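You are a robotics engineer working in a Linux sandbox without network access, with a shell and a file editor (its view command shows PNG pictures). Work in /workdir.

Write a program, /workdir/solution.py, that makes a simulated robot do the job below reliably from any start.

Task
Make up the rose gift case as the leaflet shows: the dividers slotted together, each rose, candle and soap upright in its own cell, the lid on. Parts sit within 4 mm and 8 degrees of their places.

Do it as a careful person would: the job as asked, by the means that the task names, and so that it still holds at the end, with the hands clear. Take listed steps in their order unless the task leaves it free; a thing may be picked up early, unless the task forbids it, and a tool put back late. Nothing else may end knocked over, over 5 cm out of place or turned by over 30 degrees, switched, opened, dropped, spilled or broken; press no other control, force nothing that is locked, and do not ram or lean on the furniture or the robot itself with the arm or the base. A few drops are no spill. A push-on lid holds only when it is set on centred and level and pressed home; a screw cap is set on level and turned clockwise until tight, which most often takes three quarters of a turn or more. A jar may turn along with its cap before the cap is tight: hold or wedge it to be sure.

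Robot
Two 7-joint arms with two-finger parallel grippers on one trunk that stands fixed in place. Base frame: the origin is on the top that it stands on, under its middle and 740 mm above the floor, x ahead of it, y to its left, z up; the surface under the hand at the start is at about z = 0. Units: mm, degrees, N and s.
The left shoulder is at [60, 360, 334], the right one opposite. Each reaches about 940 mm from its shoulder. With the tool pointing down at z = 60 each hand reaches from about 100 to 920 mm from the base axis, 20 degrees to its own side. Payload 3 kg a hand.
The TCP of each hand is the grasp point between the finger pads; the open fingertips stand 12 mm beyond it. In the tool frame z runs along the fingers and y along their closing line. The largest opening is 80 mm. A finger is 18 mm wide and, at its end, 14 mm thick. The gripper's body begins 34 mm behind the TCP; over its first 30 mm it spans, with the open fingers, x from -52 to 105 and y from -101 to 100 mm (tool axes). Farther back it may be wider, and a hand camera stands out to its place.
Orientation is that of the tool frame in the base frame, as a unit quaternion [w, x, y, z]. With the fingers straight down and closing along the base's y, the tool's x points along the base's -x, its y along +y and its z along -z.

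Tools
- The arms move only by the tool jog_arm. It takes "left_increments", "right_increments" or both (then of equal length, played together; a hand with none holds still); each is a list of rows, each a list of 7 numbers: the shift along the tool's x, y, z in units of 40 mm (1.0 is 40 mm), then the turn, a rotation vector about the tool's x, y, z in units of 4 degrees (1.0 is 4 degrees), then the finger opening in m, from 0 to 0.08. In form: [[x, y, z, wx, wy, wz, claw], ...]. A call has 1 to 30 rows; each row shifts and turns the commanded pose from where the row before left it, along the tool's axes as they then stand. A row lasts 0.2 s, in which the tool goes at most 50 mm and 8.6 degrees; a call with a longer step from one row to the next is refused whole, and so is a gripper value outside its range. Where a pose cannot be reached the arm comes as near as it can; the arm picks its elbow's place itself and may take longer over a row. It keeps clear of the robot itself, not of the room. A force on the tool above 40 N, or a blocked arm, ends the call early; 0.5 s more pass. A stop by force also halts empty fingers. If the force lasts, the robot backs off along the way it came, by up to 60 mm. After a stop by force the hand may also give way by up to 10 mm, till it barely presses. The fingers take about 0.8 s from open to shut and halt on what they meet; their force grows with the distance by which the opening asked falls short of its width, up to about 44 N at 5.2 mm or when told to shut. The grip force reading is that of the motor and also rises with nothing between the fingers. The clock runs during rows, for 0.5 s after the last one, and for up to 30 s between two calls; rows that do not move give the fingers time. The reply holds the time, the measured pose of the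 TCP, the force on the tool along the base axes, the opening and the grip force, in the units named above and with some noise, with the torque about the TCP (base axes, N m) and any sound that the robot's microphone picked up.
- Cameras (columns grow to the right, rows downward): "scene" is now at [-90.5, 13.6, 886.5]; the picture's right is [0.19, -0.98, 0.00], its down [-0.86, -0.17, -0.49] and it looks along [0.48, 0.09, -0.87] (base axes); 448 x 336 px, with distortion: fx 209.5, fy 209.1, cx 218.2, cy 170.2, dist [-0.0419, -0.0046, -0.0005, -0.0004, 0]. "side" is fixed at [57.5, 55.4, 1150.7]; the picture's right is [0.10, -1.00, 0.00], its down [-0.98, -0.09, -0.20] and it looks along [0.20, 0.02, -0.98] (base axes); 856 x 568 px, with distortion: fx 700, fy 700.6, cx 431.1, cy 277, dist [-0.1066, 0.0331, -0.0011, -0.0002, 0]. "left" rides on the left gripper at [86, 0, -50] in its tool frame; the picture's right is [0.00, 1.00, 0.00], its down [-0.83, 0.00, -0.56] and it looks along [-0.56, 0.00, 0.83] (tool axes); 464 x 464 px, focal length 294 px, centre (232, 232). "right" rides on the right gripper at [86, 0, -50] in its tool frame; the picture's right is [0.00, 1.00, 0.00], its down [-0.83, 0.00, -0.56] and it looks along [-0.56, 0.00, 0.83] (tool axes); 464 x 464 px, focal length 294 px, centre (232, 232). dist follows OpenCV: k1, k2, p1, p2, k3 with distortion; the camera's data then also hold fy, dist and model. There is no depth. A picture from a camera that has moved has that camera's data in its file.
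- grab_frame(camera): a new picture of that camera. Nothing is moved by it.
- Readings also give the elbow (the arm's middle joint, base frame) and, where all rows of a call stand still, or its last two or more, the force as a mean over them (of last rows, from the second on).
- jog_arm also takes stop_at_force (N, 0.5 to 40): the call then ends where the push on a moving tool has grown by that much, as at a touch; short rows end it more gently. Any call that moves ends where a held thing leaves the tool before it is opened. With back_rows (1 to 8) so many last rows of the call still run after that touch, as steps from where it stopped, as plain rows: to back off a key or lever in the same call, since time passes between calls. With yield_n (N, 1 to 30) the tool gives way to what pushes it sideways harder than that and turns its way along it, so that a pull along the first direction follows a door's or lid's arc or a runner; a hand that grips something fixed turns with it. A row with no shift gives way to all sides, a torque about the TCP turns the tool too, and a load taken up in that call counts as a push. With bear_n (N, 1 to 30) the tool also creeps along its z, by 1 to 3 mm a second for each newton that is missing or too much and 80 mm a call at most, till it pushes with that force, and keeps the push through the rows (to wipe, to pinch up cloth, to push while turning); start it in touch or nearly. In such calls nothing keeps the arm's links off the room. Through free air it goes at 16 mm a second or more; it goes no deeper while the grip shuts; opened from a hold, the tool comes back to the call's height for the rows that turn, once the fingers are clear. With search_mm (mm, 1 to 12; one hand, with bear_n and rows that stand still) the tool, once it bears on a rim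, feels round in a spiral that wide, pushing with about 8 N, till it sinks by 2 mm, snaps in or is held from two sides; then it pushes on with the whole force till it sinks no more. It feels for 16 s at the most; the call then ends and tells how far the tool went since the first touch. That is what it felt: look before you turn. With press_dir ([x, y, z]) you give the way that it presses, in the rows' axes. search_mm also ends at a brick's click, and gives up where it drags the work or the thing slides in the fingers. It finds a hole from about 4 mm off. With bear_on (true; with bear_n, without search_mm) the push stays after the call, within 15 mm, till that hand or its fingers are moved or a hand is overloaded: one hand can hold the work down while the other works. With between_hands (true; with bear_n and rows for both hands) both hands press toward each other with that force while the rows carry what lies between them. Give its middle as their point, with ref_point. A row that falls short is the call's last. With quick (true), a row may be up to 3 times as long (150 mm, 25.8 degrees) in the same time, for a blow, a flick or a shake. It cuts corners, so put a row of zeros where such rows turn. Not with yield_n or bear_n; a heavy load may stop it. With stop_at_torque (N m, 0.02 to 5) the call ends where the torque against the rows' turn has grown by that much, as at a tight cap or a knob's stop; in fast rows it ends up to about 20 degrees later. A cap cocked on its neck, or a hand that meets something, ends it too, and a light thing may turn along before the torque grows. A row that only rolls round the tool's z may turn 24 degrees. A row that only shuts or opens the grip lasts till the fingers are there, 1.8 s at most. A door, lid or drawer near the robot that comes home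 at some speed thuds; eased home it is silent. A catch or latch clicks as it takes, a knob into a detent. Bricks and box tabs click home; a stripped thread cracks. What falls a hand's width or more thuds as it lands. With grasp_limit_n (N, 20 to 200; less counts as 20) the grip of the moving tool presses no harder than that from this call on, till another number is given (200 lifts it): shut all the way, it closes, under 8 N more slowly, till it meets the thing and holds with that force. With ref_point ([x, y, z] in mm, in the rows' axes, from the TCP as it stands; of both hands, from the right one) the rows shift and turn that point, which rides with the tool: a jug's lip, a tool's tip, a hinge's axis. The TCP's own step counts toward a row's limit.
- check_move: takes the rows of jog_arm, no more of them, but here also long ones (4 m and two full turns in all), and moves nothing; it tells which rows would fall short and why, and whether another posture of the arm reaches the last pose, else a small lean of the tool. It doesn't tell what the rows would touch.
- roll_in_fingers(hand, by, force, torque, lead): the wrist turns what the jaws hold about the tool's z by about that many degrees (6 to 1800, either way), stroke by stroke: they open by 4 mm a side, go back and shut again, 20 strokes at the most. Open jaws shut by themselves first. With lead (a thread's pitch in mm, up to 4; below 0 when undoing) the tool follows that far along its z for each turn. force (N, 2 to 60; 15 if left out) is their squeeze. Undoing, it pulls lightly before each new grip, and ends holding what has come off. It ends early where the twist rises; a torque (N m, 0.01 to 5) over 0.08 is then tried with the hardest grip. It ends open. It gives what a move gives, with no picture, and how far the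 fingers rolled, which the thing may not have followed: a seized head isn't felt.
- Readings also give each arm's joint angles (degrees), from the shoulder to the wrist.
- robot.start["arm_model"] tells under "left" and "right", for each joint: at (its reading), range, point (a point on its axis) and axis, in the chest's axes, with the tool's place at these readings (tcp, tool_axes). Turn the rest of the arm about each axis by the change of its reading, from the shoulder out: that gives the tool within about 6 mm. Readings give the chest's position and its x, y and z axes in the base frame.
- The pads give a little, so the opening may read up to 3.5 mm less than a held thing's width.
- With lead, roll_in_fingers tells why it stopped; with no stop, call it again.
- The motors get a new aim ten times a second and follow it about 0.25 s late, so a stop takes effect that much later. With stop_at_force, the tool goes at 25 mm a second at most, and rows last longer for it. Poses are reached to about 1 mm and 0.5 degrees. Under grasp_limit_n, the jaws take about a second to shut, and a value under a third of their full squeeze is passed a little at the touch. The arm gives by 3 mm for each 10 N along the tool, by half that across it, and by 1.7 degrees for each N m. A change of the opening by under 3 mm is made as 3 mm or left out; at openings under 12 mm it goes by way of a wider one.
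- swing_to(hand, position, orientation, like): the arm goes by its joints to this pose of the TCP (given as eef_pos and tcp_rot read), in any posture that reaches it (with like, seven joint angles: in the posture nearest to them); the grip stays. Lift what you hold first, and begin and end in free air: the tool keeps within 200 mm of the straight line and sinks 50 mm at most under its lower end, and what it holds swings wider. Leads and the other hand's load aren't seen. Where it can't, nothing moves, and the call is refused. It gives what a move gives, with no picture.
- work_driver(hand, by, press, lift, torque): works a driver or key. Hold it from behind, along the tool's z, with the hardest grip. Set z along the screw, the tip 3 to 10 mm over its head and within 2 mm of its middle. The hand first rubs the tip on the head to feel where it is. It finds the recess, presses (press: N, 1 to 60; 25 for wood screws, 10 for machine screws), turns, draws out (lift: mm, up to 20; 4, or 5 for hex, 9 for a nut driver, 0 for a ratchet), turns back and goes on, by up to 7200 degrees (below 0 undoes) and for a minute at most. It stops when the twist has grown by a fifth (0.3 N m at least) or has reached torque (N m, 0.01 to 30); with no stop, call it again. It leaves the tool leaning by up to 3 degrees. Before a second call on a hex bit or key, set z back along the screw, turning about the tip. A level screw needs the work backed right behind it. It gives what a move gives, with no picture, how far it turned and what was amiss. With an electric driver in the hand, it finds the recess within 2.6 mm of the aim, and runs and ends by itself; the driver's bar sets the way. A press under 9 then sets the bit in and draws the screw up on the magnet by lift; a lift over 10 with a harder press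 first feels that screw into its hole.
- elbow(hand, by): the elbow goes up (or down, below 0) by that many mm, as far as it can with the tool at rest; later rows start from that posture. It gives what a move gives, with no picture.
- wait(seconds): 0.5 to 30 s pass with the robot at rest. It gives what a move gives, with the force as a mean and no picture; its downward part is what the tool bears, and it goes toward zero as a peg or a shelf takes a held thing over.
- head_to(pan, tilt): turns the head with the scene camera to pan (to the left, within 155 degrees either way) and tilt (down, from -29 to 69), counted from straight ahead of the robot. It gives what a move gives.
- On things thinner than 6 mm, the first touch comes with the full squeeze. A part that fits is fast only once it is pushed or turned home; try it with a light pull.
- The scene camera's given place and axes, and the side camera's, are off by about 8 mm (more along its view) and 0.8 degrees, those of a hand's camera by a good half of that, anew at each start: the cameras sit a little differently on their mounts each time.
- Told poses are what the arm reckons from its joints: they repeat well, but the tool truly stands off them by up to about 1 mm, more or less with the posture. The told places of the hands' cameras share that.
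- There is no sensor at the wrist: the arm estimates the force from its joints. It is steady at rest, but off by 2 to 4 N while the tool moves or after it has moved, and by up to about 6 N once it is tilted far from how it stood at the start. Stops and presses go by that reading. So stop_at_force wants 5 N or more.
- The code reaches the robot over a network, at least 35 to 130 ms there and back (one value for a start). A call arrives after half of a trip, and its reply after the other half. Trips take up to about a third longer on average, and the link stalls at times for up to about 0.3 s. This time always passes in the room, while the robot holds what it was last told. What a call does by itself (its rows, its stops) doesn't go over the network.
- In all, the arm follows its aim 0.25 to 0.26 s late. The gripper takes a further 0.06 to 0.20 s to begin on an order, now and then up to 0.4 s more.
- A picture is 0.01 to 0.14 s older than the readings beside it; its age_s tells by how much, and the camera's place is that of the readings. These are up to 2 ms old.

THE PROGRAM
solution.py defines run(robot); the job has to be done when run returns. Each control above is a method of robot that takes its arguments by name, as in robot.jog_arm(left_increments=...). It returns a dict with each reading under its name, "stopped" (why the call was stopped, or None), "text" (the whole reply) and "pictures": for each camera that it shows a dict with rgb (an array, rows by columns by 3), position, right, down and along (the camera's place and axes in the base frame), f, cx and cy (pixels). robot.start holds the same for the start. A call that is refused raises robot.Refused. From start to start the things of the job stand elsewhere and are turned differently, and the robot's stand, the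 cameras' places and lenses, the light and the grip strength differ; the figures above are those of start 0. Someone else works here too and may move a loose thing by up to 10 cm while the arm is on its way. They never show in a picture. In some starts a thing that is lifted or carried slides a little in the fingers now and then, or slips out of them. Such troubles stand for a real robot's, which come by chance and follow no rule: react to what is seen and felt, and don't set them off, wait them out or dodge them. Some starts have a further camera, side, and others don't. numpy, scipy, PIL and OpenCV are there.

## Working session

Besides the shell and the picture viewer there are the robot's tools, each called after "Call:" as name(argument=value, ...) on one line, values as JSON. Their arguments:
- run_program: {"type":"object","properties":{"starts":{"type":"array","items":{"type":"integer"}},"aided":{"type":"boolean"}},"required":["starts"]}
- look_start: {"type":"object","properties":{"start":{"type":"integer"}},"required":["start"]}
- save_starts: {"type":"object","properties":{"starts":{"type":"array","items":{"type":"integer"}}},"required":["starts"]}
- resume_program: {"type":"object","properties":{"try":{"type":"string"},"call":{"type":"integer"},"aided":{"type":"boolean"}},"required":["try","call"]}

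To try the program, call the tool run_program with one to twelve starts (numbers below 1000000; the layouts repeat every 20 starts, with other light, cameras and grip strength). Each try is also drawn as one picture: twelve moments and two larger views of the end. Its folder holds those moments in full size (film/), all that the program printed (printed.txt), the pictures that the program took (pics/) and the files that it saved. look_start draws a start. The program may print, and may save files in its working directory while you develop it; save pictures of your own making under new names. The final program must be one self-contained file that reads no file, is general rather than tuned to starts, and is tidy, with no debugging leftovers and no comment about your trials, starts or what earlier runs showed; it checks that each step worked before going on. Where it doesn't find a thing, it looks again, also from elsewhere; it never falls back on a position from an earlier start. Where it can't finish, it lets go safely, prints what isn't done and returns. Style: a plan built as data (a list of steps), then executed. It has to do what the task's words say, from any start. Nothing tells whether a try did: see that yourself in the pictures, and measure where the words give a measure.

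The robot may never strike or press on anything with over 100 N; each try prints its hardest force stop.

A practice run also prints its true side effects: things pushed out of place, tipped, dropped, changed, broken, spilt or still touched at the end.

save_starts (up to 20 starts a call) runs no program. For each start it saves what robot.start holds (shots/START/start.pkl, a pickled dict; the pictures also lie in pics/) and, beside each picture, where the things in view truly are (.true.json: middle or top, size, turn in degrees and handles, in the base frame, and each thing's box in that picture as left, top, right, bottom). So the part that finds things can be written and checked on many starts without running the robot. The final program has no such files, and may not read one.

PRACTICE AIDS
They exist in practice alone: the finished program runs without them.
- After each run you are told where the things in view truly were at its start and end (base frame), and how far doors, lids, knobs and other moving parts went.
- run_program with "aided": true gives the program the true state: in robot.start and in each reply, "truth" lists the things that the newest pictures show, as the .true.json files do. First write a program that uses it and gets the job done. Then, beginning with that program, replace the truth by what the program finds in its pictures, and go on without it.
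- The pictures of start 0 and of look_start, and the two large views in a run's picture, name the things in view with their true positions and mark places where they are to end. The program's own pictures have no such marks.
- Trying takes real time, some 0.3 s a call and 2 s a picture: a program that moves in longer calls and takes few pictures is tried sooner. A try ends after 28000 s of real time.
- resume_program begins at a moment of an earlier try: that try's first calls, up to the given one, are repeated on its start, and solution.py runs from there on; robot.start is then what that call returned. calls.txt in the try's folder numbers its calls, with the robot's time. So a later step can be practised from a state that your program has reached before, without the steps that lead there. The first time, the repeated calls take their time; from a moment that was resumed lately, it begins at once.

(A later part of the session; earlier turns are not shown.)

View /workdir/v/a.png

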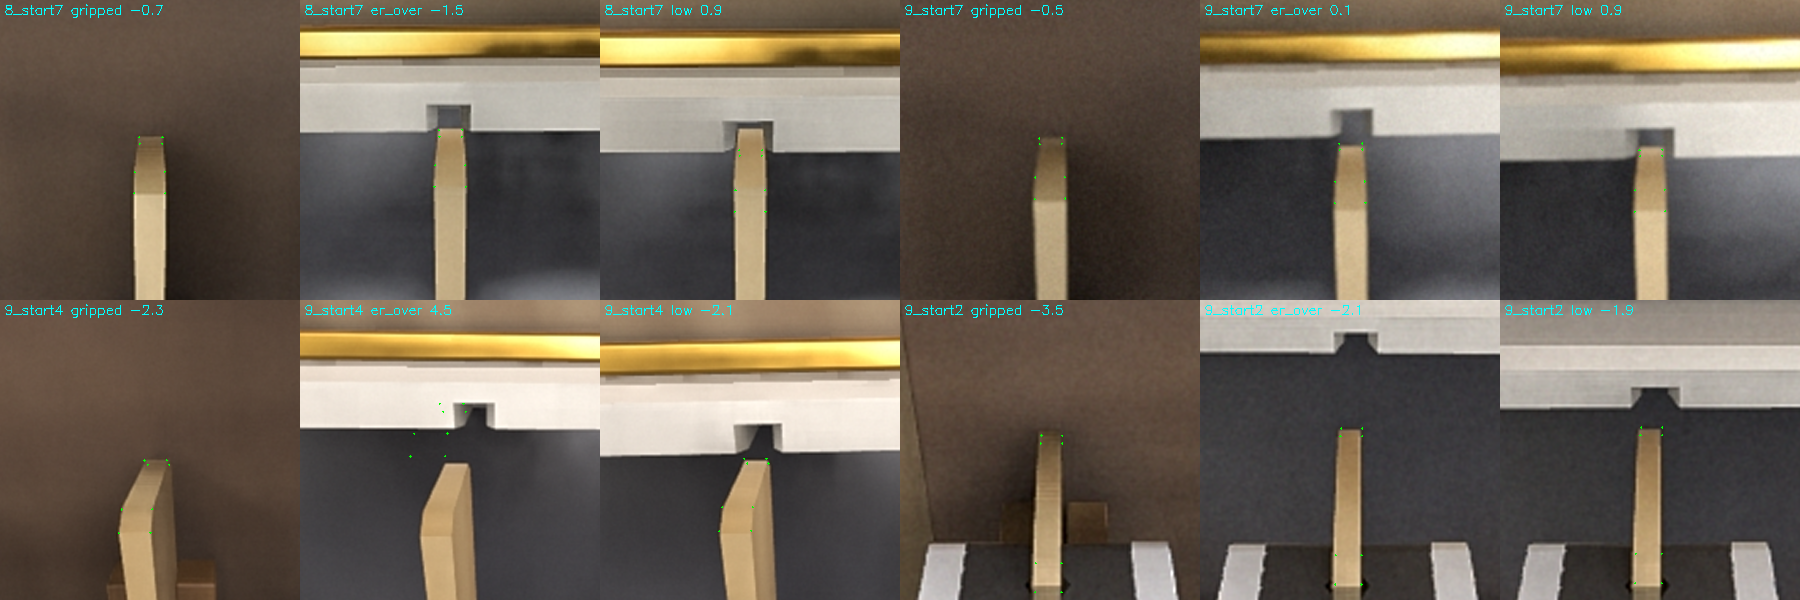

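```bash
cd /workdir && ls && wc -l src/* && cat build.sh && cat src/a_geom.py src/c_parts.py
```

```text
build.sh
dev.py
dev_case.py
e1.py
e2.py
e3.py
e4.py
e5.py
e6.py
e7.py
feas.py
final.py
kin_test.py
lib0.py
mont.py
par.sh
pics
runs
sets.py
sh.py
shots
show.py
solution.py
src
start0
t1.py
t_dbg.py
t_plan.py
t_sur.py
truth.py
v
  264 src/a_geom.py
  387 src/b_motion.py
   68 src/c_parts.py
   74 src/collect.py
  466 src/d_vision.py
  247 src/e_scene.py
  363 src/f_job.py
   53 src/z_dev.py
 1922 total
cd /workdir; cat src/a_geom.py src/b_motion.py src/c_parts.py src/d_vision.py src/e_scene.py src/f_job.py > final.py; cat final.py src/z_dev.py > solution.py; python3 -c "import ast;ast.parse(open('solution.py').read())"
"""Makes up the rose gift case with two arms, seeing through the cameras on their hands.

Lengths are in mm. Angles are in degrees unless a name or a comment says otherwise.
A pose is a 4 x 4 matrix in the base frame.
"""
from dataclasses import dataclass, replace
from itertools import product, repeat

import cv2
import numpy as np
from scipy.spatial import cKDTree
from scipy.spatial.transform import Rotation

UP = np.array([0.0, 0.0, 1.0])
CAMERA = np.array([86.0, 0.0, -50.0])  # in the tool's frame


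class Trouble(Exception):
    """A step did not work out; it may be tried again after a new look."""


# ---------------------------------------------------------------- geometry

def turn(axis, degrees):
    """Rotation matrices about a coordinate axis (0, 1 or 2), for one angle or an array of them."""
    angle = np.radians(degrees)
    i, j = (axis + 1) % 3, (axis + 2) % 3
    rot = np.zeros(np.shape(angle) + (3, 3))
    rot[..., axis, axis] = 1
    rot[..., i, i] = rot[..., j, j] = np.cos(angle)
    rot[..., j, i] = np.sin(angle)
    rot[..., i, j] = -np.sin(angle)
    return rot


def pose(position=(0, 0, 0), rot=np.eye(3)):
    result = np.eye(4)
    result[:3, :3], result[:3, 3] = rot, position
    return result


def small_pose(six):
    """A pose from a shift and a rotation vector in degrees."""
    return pose(six[:3], cv2.Rodrigues(np.radians(np.asarray(six[3:6], float)))[0])


def inverse(frame):
    return pose(-frame[:3, :3].T @ frame[:3, 3], frame[:3, :3].T)


def carry(frame, points):
    """Points given in a frame, as seen from outside it."""
    return np.asarray(points, float) @ frame[:3, :3].T + frame[:3, 3]


def shifted(frame, by):
    return pose(frame[:3, 3] + by, frame[:3, :3])


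def rotation_vector(rot):
    return Rotation.from_matrix(rot).as_rotvec(degrees=True)


def difference(a, b):
    """The distance and the angle between two poses."""
    return norm(a[:3, 3] - b[:3, 3]), norm(rotation_vector(a[:3, :3].T @ b[:3, :3]))


def between(a, b, share):
    rot = small_pose([0, 0, 0, *share * rotation_vector(a[:3, :3].T @ b[:3, :3])])[:3, :3]
    return pose(a[:3, 3] + share * (b[:3, 3] - a[:3, 3]), a[:3, :3] @ rot)


def norm(vectors):
    return np.sqrt(np.sum(np.square(vectors), axis=-1))


def unit(vectors):
    return vectors / np.maximum(norm(vectors), 1e-9)[..., None]


def bearing(vector):
    return np.degrees(np.arctan2(vector[1], vector[0]))


def yaw_of(frame):
    return bearing(frame[:3, 0])


def tilt_of(frame):
    return np.degrees(np.arccos(np.clip(frame[2, 2], -1, 1)))


def wrap(degrees, period=360):
    return (degrees + period / 2) % period - period / 2


def pointing_down(yaw, pitch=0.0):
    """The tool pointing down, its camera facing `yaw`; a pitch above 0 raises the camera's side."""
    return turn(2, yaw) @ np.diag([-1.0, 1.0, -1.0]) @ turn(1, pitch)


def facing(eye, target, yaw):
    """The tool's pose with its camera at `eye`, turned toward `yaw`, and `target` in sight clear of the fingers."""
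    sight = unit(np.subtract(target, eye))
    across = turn(2, yaw)[:, 1]
    across = unit(across - (across @ sight) * sight)
    rot = np.c_[np.cross(across, sight), across, sight] @ turn(1, 24)
    return pose(eye - rot @ CAMERA, rot)


def line_points(start, end, spacing):
    return np.linspace(start, end, int(np.ceil(norm(np.subtract(end, start)) / spacing)) + 1)


def corners(half, z=0.0):
    """The corners of a level rectangle, counter-clockwise."""
    return np.array([(half[0] * i, half[1] * j, z) for i, j in ((1, -1), (1, 1), (-1, 1), (-1, -1))], float)


def ring_points(half, z, spacing):
    ends = corners(half, z)
    return np.vstack([line_points(ends[k - 1], ends[k], spacing)[1:] for k in range(4)])


def sheet_points(half, z, spacing):
    xs, ys = (line_points([-h], [h], spacing)[:, 0] for h in half)
    return np.array([(x, y, z) for x in xs for y in ys])


def as_balls(points, radius=0.0):
    points = np.atleast_2d(points)
    return np.c_[points, np.broadcast_to(radius, len(points))]


def box_gaps(boxes, points):
    """The distance of each point from the nearest of some boxes, given by their opposite corners."""
    excess = np.abs(points[..., None, :] - boxes.mean(1)) - (boxes[:, 1] - boxes[:, 0]) / 2
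    return (norm(np.maximum(excess, 0)) + np.minimum(excess.max(-1), 0)).min(-1)


def boxes_around(points, size=60.0):
    """Boxes of at most about that size that together hold some points."""
    cells = np.unique((points - points.min(0)) // size, axis=0, return_inverse=True)[1].ravel()
    return np.array([(points[cells == k].min(0), points[cells == k].max(0)) for k in range(cells.max() + 1)])


def box_corners(boxes):
    picks = np.array(list(product((0, 1), repeat=3)))
    return np.asarray(boxes)[:, picks, np.arange(3)].reshape(-1, 3)


# ---------------------------------------------------------------- the shape of the robot

LINKS = [(0, 0, 0), (0, 0, -90), (0, 316, 90), (82.5, 0, 90), (-82.5, 384, -90), (0, 0, 90), (88, 0, 90)]
WRIST_TO_TCP = 207.0
LINK_BALLS = [  # link (0 is the foot, seen from the shoulder), middle in that link, radius
    (0, 0, 0, -314, 72), (0, 0, 0, -260, 63), (0, 0, 0, -205, 57), (0, -75, 0, -285, 75),
    (1, 0, -75, 0, 58), (1, 0, -30, 0, 60), (1, 0, -35, -65, 60), (1, 0, -10, -120, 58), (1, 0, 0, -165, 56),
    (2, 0, 0, 30, 60), (2, 0, 0, 75, 58), (2, 0, -65, 35, 60), (2, 0, -120, 10, 58), (2, 0, -170, 0, 56),
    (3, 0, 0, -100, 57), (3, 25, 20, -55, 55), (3, 82, 62, 0, 53), (3, 82, 20, 0, 53),
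    (4, 0, 0, 20, 53), (4, 0, 0, 62, 53), (4, -45, 45, 25, 55), (4, -82, 95, 0, 57),
    (5, 0, 0, -225, 56), (5, 0, 35, -180, 48), (5, 0, 70, -130, 38), (5, 0, 85, -75, 40),
    (5, 0, 82, 0, 50), (5, 0, 35, 0, 48),
    (6, 0, 0, 10, 48), (6, 45, 10, 0, 48), (6, 88, 38, 0, 46), (6, 88, -10, 0, 46),
    (7, 0, 0, 75, 46),
]
BALL_LINK = np.array([ball[0] for ball in LINK_BALLS])
BALL_MIDDLE = np.array([ball[1:4] for ball in LINK_BALLS], float)
BALL_RADIUS = np.array([ball[4] for ball in LINK_BALLS], float)
HAND_BOXES = np.array([  # body, camera and back plate, by opposite corners in the tool frame
    ((-24, -98, -50), (24, 98, -34)), ((-30, -102, -60), (30, 102, -42)), ((-33, -103, -135), (33, 103, -60)),
    ((33, -20, -105), (115, 20, -52)), ((-52, -25, -90), (-33, 25, -46))], float)
FINGERTIP = 12.0
MAST = as_balls(line_points((0, 0, 0), (-90, 0, 900), 60), 70)


def finger_boxes(opening):
    half = opening / 2
    one = np.array([((-9, half, -8), (9, half + 14, FINGERTIP)), ((-11, half + 3, -20), (11, half + 19, -8)),
                    ((-11, half + 8, -34), (11, half + 26, -20))], float)
    return np.vstack([one, np.sort(one * [1, -1, 1], axis=1)])


class Chain:
    """The kinematics of one arm. A posture is its seven joint readings."""

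    def __init__(self, model, chest):
        self.sign = np.sign(model['axis'][0][2])
        self.shoulder = np.add(chest, model['point'][0])
        self.low, self.high = np.array(model['range'], float).T

    def frames(self, postures):
        """Axes and origins of the foot, the seven links and the tool."""
        s = self.sign
        angles = np.atleast_2d(postures) * [s, 1, s, -1, s, -1, s] + [0, 0, 0, 0, 0, 180, 180]
        rots = [np.tile(np.eye(3), (len(angles), 1, 1))]
        origins = [np.tile(self.shoulder, (len(angles), 1))]
        for (across, along, twist), angle in zip(LINKS, angles.T):
            origins.append(origins[-1] + rots[-1] @ (turn(0, twist) @ [across, 0, along]))
            rots.append(rots[-1] @ turn(0, twist) @ turn(2, angle))
        origins.append(origins[-1] + WRIST_TO_TCP * rots[-1][:, :, 2])
        return np.stack(rots + rots[-1:], 1), np.stack(origins, 1)

    def tool(self, posture):
        rots, origins = self.frames(posture)
        return pose(origins[0, -1], rots[0, -1])

    def balls(self, rots, origins):
        return origins[:, BALL_LINK] + np.einsum('nbij,bj->nbi', rots[:, BALL_LINK], BALL_MIDDLE)

    def room_in_joints(self, postures):
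        return np.minimum(postures - self.low, self.high - postures).min(-1)

    def postures(self, tool, step=5.0):
        """All postures that reach a pose, with the last joint taken in steps."""
        s = self.sign
        last = np.arange(self.low[6] + 3, self.high[6] - 2, step)
        rot6 = tool[:3, :3] @ turn(2, -s * last - 180) @ turn(0, -90)
        wrist = tool[:3, 3] - WRIST_TO_TCP * tool[:3, 2] - LINKS[6][0] * rot6[:, :, 0]
        back6 = np.einsum('nji,nj->ni', rot6, self.shoulder - wrist)
        bend, upper, fore = LINKS[3][0], LINKS[2][1], LINKS[4][1]
        a, b = np.hypot(bend, upper), np.hypot(bend, fore)
        cosine = (a * a + b * b - norm(back6) ** 2) / (2 * a * b)
        q4 = np.degrees(np.arccos(np.clip(cosine, -1, 1)) - np.pi
                        - np.arctan2(bend, upper) - np.arctan2(bend, fore))
        back4 = turn(2, -q4) @ np.array([-bend, -upper, 0]) - [-bend, fore, 0]
        sine = back6[:, 2] / back4[:, 0]
        valid = (np.abs(cosine) < 1) & (np.abs(sine) < 1)
        first = np.degrees(np.arcsin(np.clip(sine, -1, 1)))
        found = []
        for q5, side in product((first, 180 - first), (1, -1)):
            q6 = np.degrees(np.arctan2(back4[:, 1], back4[:, 0] * np.cos(np.radians(q5)))
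                            - np.arctan2(back6[:, 1], back6[:, 0]))
            forearm = turn(0, 90) @ turn(2, q4) @ turn(0, -90) @ turn(2, q5) @ turn(0, 90) @ turn(2, q6)
            rot3 = rot6 @ forearm.transpose(0, 2, 1)
            q1 = np.degrees(np.arctan2(side * rot3[:, 1, 2], side * rot3[:, 0, 2]))
            q2 = np.degrees(side * np.arccos(np.clip(rot3[:, 2, 2], -1, 1)))
            q3 = np.degrees(np.arctan2(side * rot3[:, 2, 1], -side * rot3[:, 2, 0]))
            found.append(np.stack([s * q1, q2, s * q3, -q4, s * wrap(q5), wrap(110 - q6) + 70, last], 1)[valid])
        found = np.vstack(found)
        return found[self.room_in_joints(found) > 2]

    def follow(self, posture, tools):
        """The postures along a list of nearby poses, each by the least change; None if one is out of reach."""
        signs = np.array([self.sign, 1, self.sign, -1, self.sign, -1, self.sign])
        posture, result = np.array(posture, float), []
        for tool in tools:
            for _ in range(8):
                rots, origins = (each[0] for each in self.frames(posture))
                error = np.r_[(tool[:3, 3] - origins[-1]) / 300,
                              cv2.Rodrigues(tool[:3, :3] @ rots[-1].T)[0].ravel()]
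                if norm(error) < 2e-3:
                    break
                axes = rots[1:8, :, 2] * signs[:, None]
                jacobian = np.c_[np.cross(axes, origins[-1] - origins[1:8]) / 300, axes].T
                room = np.minimum(posture - self.low, self.high - posture)
                weighted = jacobian * np.clip(room / 15, 0.02, 1)
                change = weighted.T @ np.linalg.solve(weighted @ jacobian.T + 1e-4 * np.eye(6), error)
                posture = np.clip(posture + np.degrees(change), self.low + 1, self.high - 1)
            else:
                return None
            result.append(posture)
        return np.array(result)


# ---------------------------------------------------------------- the parts
# Each part's frame stands in the middle of its foot, with x along its length.

MAT_TOP = 8.0
CASE_INSIDE, CASE_RIM, CASE_FOOT = (90.0, 81.0), (97.2, 88.2), (104.0, 95.0)
CASE_TOP, CASE_FLOOR = 31.0, 5.5
CELL = np.array([61.0, 55.0])
DIVIDERS = {'long divider': 93.0, 'short divider': 84.0}  # half lengths
DIVIDER_HEIGHT, DIVIDER_THICKNESS = 26.0, 3.0
DIVIDER_END = np.array([(-1.3, 0), (0, 3), (0, 23), (-1.3, 26)])  # the corners of an end, along and up
HOLDER_PLACE = 55.0  # a loose divider stands in two blocks, this far from its middle
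LID_SIDES, LID_FRAME, LID_TOP = (103.0, 94.0), (101.7, 92.7), 57.0
KNOB_RADIUS, KNOB_TOP = 11.0, 80.0
LEAFLET_HALF, LEAFLET_TOP, LEAFLET_LEAN = 210.0, 265.0, 0.55
ROSE = [(0, 13.3), (11, 15.5), (22, 18.5), (30, 19.6), (36, 19.2), (40.5, 17.4), (43, 14)]
PROFILES = {  # heights and radii of the round parts
    'red rose': np.array(ROSE), 'white rose': np.array(ROSE), 'candle': np.array([(0, 18.2), (38.5, 19.3)]),
    'soap': np.array([(0, 18.5), (2, 20.4), (26, 21.3), (33, 19.7), (38, 15.5)])}
WAIST = 20.0  # about half the height of each of them


def circle_points(radius, z, count):
    return carry(pose(z * UP), turn(2, np.arange(count) * 360 / count)[:, :, 0] * radius)


def surface_points(kind):
    """Points that cover a part closely enough for no finger to fit between them."""
    if kind in PROFILES:
        heights, radii = PROFILES[kind].T
        rings = [circle_points(np.interp(z, heights, radii), z, 14) for z in np.linspace(0, heights[-1], 6)]
        return np.vstack(rings + [circle_points(7, z, 4) for z in heights[[0, -1]]])
    if kind in DIVIDERS:
        return np.vstack([ring_points((DIVIDERS[kind], DIVIDER_THICKNESS / 2), z, 7)
                          for z in np.linspace(0, DIVIDER_HEIGHT, 3)])
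    if kind == 'holder':
        return np.vstack([sheet_points((9, 7), 9, 7) + (x, 0, 0) for x in (-HOLDER_PLACE, HOLDER_PLACE)])
    if kind == 'case':
        return np.vstack([ring_points(CASE_INSIDE, CASE_TOP, 7), ring_points(CASE_RIM, CASE_TOP, 7),
                          ring_points(CASE_FOOT, 14, 7), sheet_points(CASE_INSIDE, CASE_FLOOR, 12)])
    if kind == 'lid':
        return np.vstack([sheet_points(LID_SIDES, LID_TOP, 11), circle_points(KNOB_RADIUS, KNOB_TOP, 8)]
                         + [ring_points(LID_SIDES, z, 11) for z in np.linspace(0, LID_TOP, 6)])
    return np.vstack([line_points((z * LEAFLET_LEAN, -LEAFLET_HALF, z), (z * LEAFLET_LEAN, LEAFLET_HALF, z), 13)
                      for z in np.linspace(0, LEAFLET_TOP, 24)])


@dataclass(eq=False)
class Thing:
    kind: str
    frame: np.ndarray
    step: object = None  # the step for which it was set in the case

    def middle(self):
        height = WAIST if self.kind in PROFILES else DIVIDER_HEIGHT / 2 if self.kind in DIVIDERS else 0
        return carry(self.frame, height * UP)

    def points(self):
        return carry(self.frame, surface_points(self.kind))

    def solids(self):
        """Convex pieces, each given by points, that cover the thing."""
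        if self.kind != 'case':
            return [self.points()]
        rings = [corners(CASE_INSIDE, CASE_FLOOR), corners(CASE_INSIDE, CASE_TOP), corners(CASE_RIM, CASE_TOP),
                 corners(CASE_FOOT, 14), corners(CASE_FOOT, 0)]
        return [carry(self.frame, np.vstack([ring[[k - 1, k]] for ring in rings])) for k in range(4)]
```

```bash
cd /workdir && cat src/b_motion.py
```

```text
# ---------------------------------------------------------------- moving an arm

ROW_SECONDS, ROW_SHIFT, ROW_TURN, ROWS_A_CALL = 0.2, 40.0, 4.0, 30
NO_BOXES, NO_BALLS = np.zeros((0, 2, 3)), np.zeros((0, 4))


class Stopped(Trouble):
    """The robot ended a move early."""


class Touched(Stopped):
    """The robot ended a move at a force."""


class Lost(Stopped):
    """What the hand held has slipped out of it."""


@dataclass
class Option:
    """One way to do something: poses to pass in straight moves, and how good that is."""
    score: float
    way: list
    thing: object = None  # what is picked up there,
    hold: np.ndarray = None  # the tool's pose in that thing's frame,
    spin: float = 0.0  # and by how much the thing is turned on its place
    posture: np.ndarray = None


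def best_first(options):
    return sorted(options, key=lambda option: -option.score)


class Clutter:
    """What an arm has to keep clear of: some points, and the sides of the box that it has to stay in."""

    def __init__(self, points, room):
        self.points, self.room = points, room
        self.tree = cKDTree(points)

    def gaps_to_room(self, points):
        return np.minimum(points - self.room[0], self.room[1] - points).min(-1)

    def gap_to_boxes(self, tool, boxes, enough=30.0):
        ends = carry(tool, box_corners(boxes))
        near = self.points[((self.points > ends.min(0) - enough) & (self.points < ends.max(0) + enough)).all(1)]
        return box_gaps(boxes, carry(inverse(tool), near)).min(initial=min(enough, self.gaps_to_room(ends).min()))

    def let_through(self, options, opening, gap):
        """Those options that leave the hand a gap, the best first; more room counts in their favour."""
        boxes, passed = np.vstack([HAND_BOXES, finger_boxes(opening)]), []
        for option in options:
            room = min(self.gap_to_boxes(tool, boxes) for tool in option.way)
            if room >= gap:
                passed.append(replace(option, score=option.score + 2 * min(room, 10)))
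        return best_first(passed)

    def gaps_to_balls(self, middles, radii):
        gaps = np.minimum(self.gaps_to_room(middles), self.tree.query(middles, distance_upper_bound=130)[0])
        return (gaps - radii).min(-1)


class Arm:
    """One arm with its hand: what it last read, where it is told to be, and how it gets elsewhere."""

    def __init__(self, robot, name):
        self.robot, self.name = robot, name
        self.chain = Chain(robot.start['arm_model'][name], robot.start['chest position'])
        self.side = np.sign(self.chain.shoulder[1])
        self.neighbour = NO_BALLS  # the other arm, where it rests
        self.load = NO_BOXES
        self.lens, self.cast = np.zeros(6), np.zeros(2)
        self.random = np.random.default_rng(0)
        self.read(robot.start)
        self.aim, self.opening = self.tool, min(self.width, 80.0)

    def read(self, reply):
        w, x, y, z = reply[self.name + '_tcp_rot']
        self.tool = pose(reply[self.name + '_eef_pos'], Rotation.from_quat([x, y, z, w]).as_matrix())
        self.posture = np.array(reply[self.name + '_joint angles'], float)
        self.width = reply[self.name + '_width']
        self.force = np.array(reply[self.name + '_force'], float)

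    def take_in(self, reply):
        """Reads the reply to a move, and raises if the move was cut short."""
        self.read(reply)
        why = reply['stopped']
        if why:
            self.aim = self.tool
            kind = Lost if 'left the' in why else Touched if 'force' in why or 'touch' in why else Stopped
            raise kind(f'the {self.name} arm {why}')

    def look(self):
        """A picture from the hand's camera, once the arm has come to rest."""
        self.read(self.robot.wait(seconds=0.5))
        return View(self.robot.grab_frame(camera=self.name)['pictures'][self.name], self)

    def boxes(self, opening=None):
        return np.vstack([HAND_BOXES, finger_boxes(self.width if opening is None else opening), self.load])

    def body(self):
        """The whole arm as balls, for the other one to keep clear of."""
        links = as_balls(self.chain.balls(*self.chain.frames(self.posture))[0], BALL_RADIUS)
        hand = [(0, -65, -75), (0, 0, -75), (0, 65, -75), (75, 0, -75), (0, -30, -20), (0, 30, -20)]
        return np.vstack([links, as_balls(carry(self.tool, hand), 55)])

    # ---- clearance

    def own_gaps(self, postures, clutter):
        """For each posture, the least gap of the links from anything and of the hand from the robot."""
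        rots, origins = self.chain.frames(postures)
        middles = self.chain.balls(rots, origins)
        inner, outer, moving = BALL_LINK <= 2, BALL_LINK >= 5, BALL_LINK >= 2
        gaps = (norm(middles[:, inner, None] - middles[:, None, outer])
                - BALL_RADIUS[inner, None] - BALL_RADIUS[outer]).min((1, 2))
        foreign = np.vstack([self.neighbour, MAST])
        gaps = np.minimum(gaps, (norm(middles[:, moving, None] - foreign[:, :3])
                                 - BALL_RADIUS[moving, None] - foreign[:, 3]).min((1, 2)) - 10)
        gaps = np.minimum(gaps, clutter.gaps_to_balls(middles[:, moving], BALL_RADIUS[moving]) - 5)
        around = np.concatenate([middles[:, inner], np.tile(foreign[:, :3], (len(middles), 1, 1))], 1)
        local = np.einsum('nbi,nij->nbj', around - origins[:, -1:], rots[:, -1])
        hand = box_gaps(np.vstack([HAND_BOXES[1:], finger_boxes(80)[[0, 3]], self.load]), local)
        gaps = np.minimum(gaps, (hand - np.r_[BALL_RADIUS[inner], foreign[:, 3]]).min(1))
        forearm = np.einsum('nbi,nij->nbj', middles[:, BALL_LINK == 5] - origins[:, -1:], rots[:, -1])
        return np.minimum(gaps, (box_gaps(HAND_BOXES[2:4], forearm) - BALL_RADIUS[BALL_LINK == 5]).min(1) + 15)

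    def ease(self, postures, clutter):
        """How comfortable each posture is, by its gaps and by the room left in the joints; under 0 is unfit."""
        gaps, room = self.own_gaps(postures, clutter), self.chain.room_in_joints(postures)
        return np.minimum(np.minimum(gaps, 45), 3 * (room - 2))

    def is_clear(self, postures, clutter, margin):
        """Whether a way keeps a margin; near its ends it need not be wider than it is there."""
        own = self.own_gaps(postures, clutter)
        if own.min() < min(10, own[0] - 2, own[-1] - 2):
            return False
        rots, origins = self.chain.frames(postures)
        boxes = self.boxes()
        gaps = np.array([clutter.gap_to_boxes(pose(origin, rot), boxes)
                         for origin, rot in zip(origins[:, -1], rots[:, -1])])
        return gaps.min() >= min(margin, gaps[0] - 2, gaps[-1] - 2)

    # ---- straight moves

    def rows(self, goals, speed, turn_speed=38.0):
        """Rows of jog_arm from the present aim through some poses, slowing down at the last."""
        rows, at = [], self.aim
        for goal in goals:
            distance, angle = difference(at, goal)
            count = int(np.ceil(max(distance / speed, angle / turn_speed) / ROW_SECONDS + 1e-6))
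            shares = list(np.arange(1, count + 1) / count)
            if goal is goals[-1] and max(distance / 10, angle / 3) > count:
                shares.insert(-1, 1 - 0.2 / count)
            origin = at
            for share in shares:
                to = between(origin, goal, share)
                step = inverse(at) @ to
                rows.append([*step[:3, 3] / ROW_SHIFT, *rotation_vector(step[:3, :3]) / ROW_TURN,
                             self.opening / 1000])
                at = to
        return [[float(value) for value in row] for row in rows]

    def jog(self, rows, **options):
        for first in range(0, len(rows), ROWS_A_CALL):
            reply = self.robot.jog_arm(**{self.name + '_increments': rows[first:first + ROWS_A_CALL]}, **options)
            self.take_in(reply)

    def move(self, *goals, speed=120.0, **options):
        """Takes the tool through some poses in straight lines."""
        self.jog(self.rows(goals, speed), **options)
        distance, angle = difference(self.tool, goals[-1])
        self.aim = goals[-1]
        if distance > 6 or angle > 3:
            self.aim = self.tool
            raise Trouble(f'the {self.name} arm fell short by {distance:.0f} mm and {angle:.0f} degrees')

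    def settle(self, goal, within=0.45):
        """Corrects the aim until the tool stands at a pose as exactly as it will."""
        for _ in range(3):
            distance, angle = difference(self.tool, goal)
            if distance < within and angle < within / 2:
                break
            self.move(goal @ inverse(self.tool) @ self.aim, speed=40.0)

    def feel(self, by, force, speed=20.0):
        """Shifts the tool until it touches something; returns how much of the way was left."""
        goal = shifted(self.tool, by)
        try:
            self.move(shifted(self.aim, by), speed=speed, stop_at_force=force)
        except Touched:
            return (goal[:3, 3] - self.tool[:3, 3]) @ unit(by)
        return 0.0

    def can_move(self, *goals):
        rows = self.rows(goals, speed=2000.0, turn_speed=400.0)
        reply = self.robot.check_move(**{self.name + '_increments': rows})
        return 'fall short' not in reply['text']

    def grip(self, opening, **options):
        self.opening = float(np.clip(opening, 0, 80))
        self.jog([[0.0] * 6 + [self.opening / 1000]] * 2, **options)

    def trace(self, posture, goals):
        """The postures that straight moves through some poses would pass, or None."""
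        tools, at = [], self.chain.tool(posture)
        for goal in goals:
            distance, angle = difference(at, goal)
            count = int(max(distance / 25, angle / 8)) + 1
            tools += [between(at, goal, (k + 1) / count) for k in range(count)]
            at = goal
        return self.chain.follow(posture, tools)

    # ---- swings

    def joint_line(self, start, end):
        return np.linspace(start, end, int(np.abs(end - start).max() / 4) + 2)

    def route(self, goal, clutter, margin):
        """Postures to pass on the way to a posture, or None."""
        start = self.posture

        def clear(*stops):
            line = np.vstack([self.joint_line(a, b) for a, b in zip(stops, stops[1:])])
            return self.is_clear(line, clutter, margin)

        if clear(start, goal):
            return [goal]
        lifted = []
        for posture in (start, goal):
            way = self.trace(posture, [shifted(self.chain.tool(posture), 90 * UP)])
            lifted.append(posture if way is None else way[-1])
        if clear(start, *lifted, goal):
            return lifted + [goal]
        for spread in np.repeat([10, 20, 35, 50], 25):
            via = (lifted[0] + lifted[1]) / 2 + self.random.normal(0, spread, 7)
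            via = np.clip(via, self.chain.low + 10, self.chain.high - 10)
            if self.own_gaps(via, clutter)[0] > 25 and self.chain.tool(via)[2, 3] > 120:
                for stops in ([via], [lifted[0], via, lifted[1]]):
                    if clear(start, *stops, goal):
                        return stops + [goal]
        return None

    def swing(self, stops):
        """Goes through some postures, in pieces short enough to leave the robot no other way to choose.

        Returns whether the robot took them all."""
        for stop in stops:
            line = self.joint_line(self.posture, stop)
            points = self.chain.frames(line)[1][:, -1]
            first = 0
            while first < len(line) - 1 and np.abs(line[-1] - line[first]).max() > 1:
                last = first + 1
                while last < len(line) - 1 and last - first < 40 and self.is_direct(points[first:last + 2]):
                    last += 1
                if not self.swing_once(line[last]):
                    return False
                first = last
        return True

    @staticmethod
    def is_direct(points):
        chord = np.linspace(points[0], points[-1], len(points))
        return norm(points - chord).max() < 130 and points[:, 2].min() > chord[:, 2].min() - 25

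    def swing_once(self, posture):
        goal = self.chain.tool(posture)
        x, y, z, w = Rotation.from_matrix(goal[:3, :3]).as_quat()
        try:
            reply = self.robot.swing_to(hand=self.name, position=goal[:3, 3].tolist(), like=posture.tolist(),
                                        orientation=[float(w), float(x), float(y), float(z)])
        except self.robot.Refused:
            return False
        self.take_in(reply)
        self.aim = self.tool
        return True

    # ---- getting somewhere

    def stances(self, way, clutter):
        """Postures at the first of some poses from which straight moves get through the rest.

        Returns pairs of a score and a posture, the best first."""
        postures = self.chain.postures(way[-1])
        if not len(postures):
            return []
        ease = self.ease(postures, clutter)
        change = np.abs(postures - self.posture) @ [1, 1, 1, 1, 1, 1, 0.4]
        scores = np.where(ease > 0, ease - 0.03 * change - 0.04 * np.abs(postures[:, [2, 4]]).sum(1), -np.inf)
        found, tried = [], []
        for k in np.argsort(-scores):
            if len(tried) == 4 or not np.isfinite(scores[k]):
                break
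            if any(np.abs(postures[k] - other).max() < 25 for other in tried):
                continue
            tried.append(postures[k])
            back = self.trace(postures[k], way[::-1])
            least = -1 if back is None else self.ease(back, clutter).min()
            if least > 0:
                found.append((scores[k] + min(least - ease[k], 0) - max(20 - least, 0), back[-1]))
        return sorted(found, key=lambda pair: -pair[0])

    def glides(self, posture, way, clutter, margin):
        """Clear routes in straight moves from a posture to a way and through it: their ease and their stops."""
        here, goal = self.chain.tool(posture), way[0]
        heights = max(here[2, 3], goal[2, 3]) + np.array([0, 30, 70])
        leads = [[]] + [[shifted(end, (z - end[2, 3]) * UP) for end in (here, goal)] for z in heights]
        leads.append([self.clear_of_shoulder(between(here, goal, 0.5), heights[1])])
        present = self.ease(posture[None], clutter)[0]
        for lead in leads:
            there = self.trace(posture, lead + [goal])
            rest = None if there is None else self.trace(there[-1], way)
            if rest is not None and self.is_clear(np.vstack([posture, there]), clutter, margin):
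                on_the_way, at_the_end = self.ease(there, clutter).min(), self.ease(rest, clutter).min()
                yield at_the_end if on_the_way > present - 3 else min(on_the_way, at_the_end), lead

    def clear_of_shoulder(self, tool, z):
        """A pose moved to a height, and outward to where the arm is not folded."""
        outward = (tool[:3, 3] - self.chain.shoulder) * (1, 1, 0)
        return shifted(tool, unit(outward) * max(380 - norm(outward), 0) + (z - tool[2, 3]) * UP)

    def glide(self, way, clutter, margin, least):
        """Goes to the first pose of a way in straight moves, if that leaves the arm fit for the rest."""
        for ease, lead in self.glides(self.posture, way, clutter, margin):
            if ease >= least and self.can_move(*lead, *way):
                self.move(*lead, way[0], speed=130 if len(self.load) else 200)
                return True
        return False

    def reach(self, way, clutter, margin=15.0):
        """Goes to the first of some poses, in a posture from which the rest can follow in straight moves.

        Returns whether it found a way there."""
        for unfold in (True, False):
            distance, angle = difference(self.aim, way[0])
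            if len(self.load) or distance < 250 and angle < 50:
                if self.glide(way, clutter, margin, least=5 if len(self.load) else 18):
                    return True
            for _, posture in self.stances(way, clutter):
                stops = self.route(posture, clutter, margin)
                if stops and self.swing(stops) and (len(way) == 1 or self.can_move(*way)):
                    return True
            if self.glide(way, clutter, margin, least=1):
                return True
            if not (unfold and self.glide([self.clear_of_shoulder(self.aim, self.aim[2, 3] + 60)], clutter, 5, -10)):
                return False

    def reach_any(self, options, clutter):
        """Goes to the start of the first option that it finds a way to, and returns that option."""
        for option in options:
            if self.reach(option.way, clutter):
                return option
        raise Trouble(f'the {self.name} arm finds no way')

    def swerve(self, tool):
        """By how much a pose has the camera face away from straight out."""
        return wrap(bearing(-tool[:3, 0]) - bearing(tool[:3, 3] - self.chain.shoulder))

    def rank(self, options, clutter, count=5):
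        """The first few of some options that the arm can follow, scored anew, with the postures to begin in."""
        ranked = []
        for option in options:
            stances = self.stances(option.way, clutter)
            if stances:
                ranked.append(replace(option, score=option.score + stances[0][0], posture=stances[0][1]))
            if len(ranked) == count:
                break
        return best_first(ranked)

    def rank_onward(self, posture, options, clutter, count=4):
        """As `rank`, but favouring what straight moves from a posture lead to."""
        ranked = []
        for option in self.rank(options, clutter, count):
            ease = next(self.glides(posture, option.way, clutter, 10), (-1,))[0]
            ranked.append(replace(option, score=option.score + (ease if ease > 5 else -40)))
        return best_first(ranked)

    def go_look(self, eye, target, clutter, swerve):
        """A picture of a place from some point, with the hand turned about `swerve` from straight out; or None."""
        ahead = bearing(np.subtract(target, self.chain.shoulder)) + swerve
        options = [Option(-0.2 * abs(off) - 0.05 * abs(wrap(ahead + off - bearing(-self.tool[:3, 0]))),
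                          [facing(eye, target, ahead + off)]) for off in range(-180, 180, 30)]
        for option in self.rank(clutter.let_through(options, self.width, 18), clutter, count=3):
            if self.reach(option.way, clutter):
                return self.look()
        return None
```

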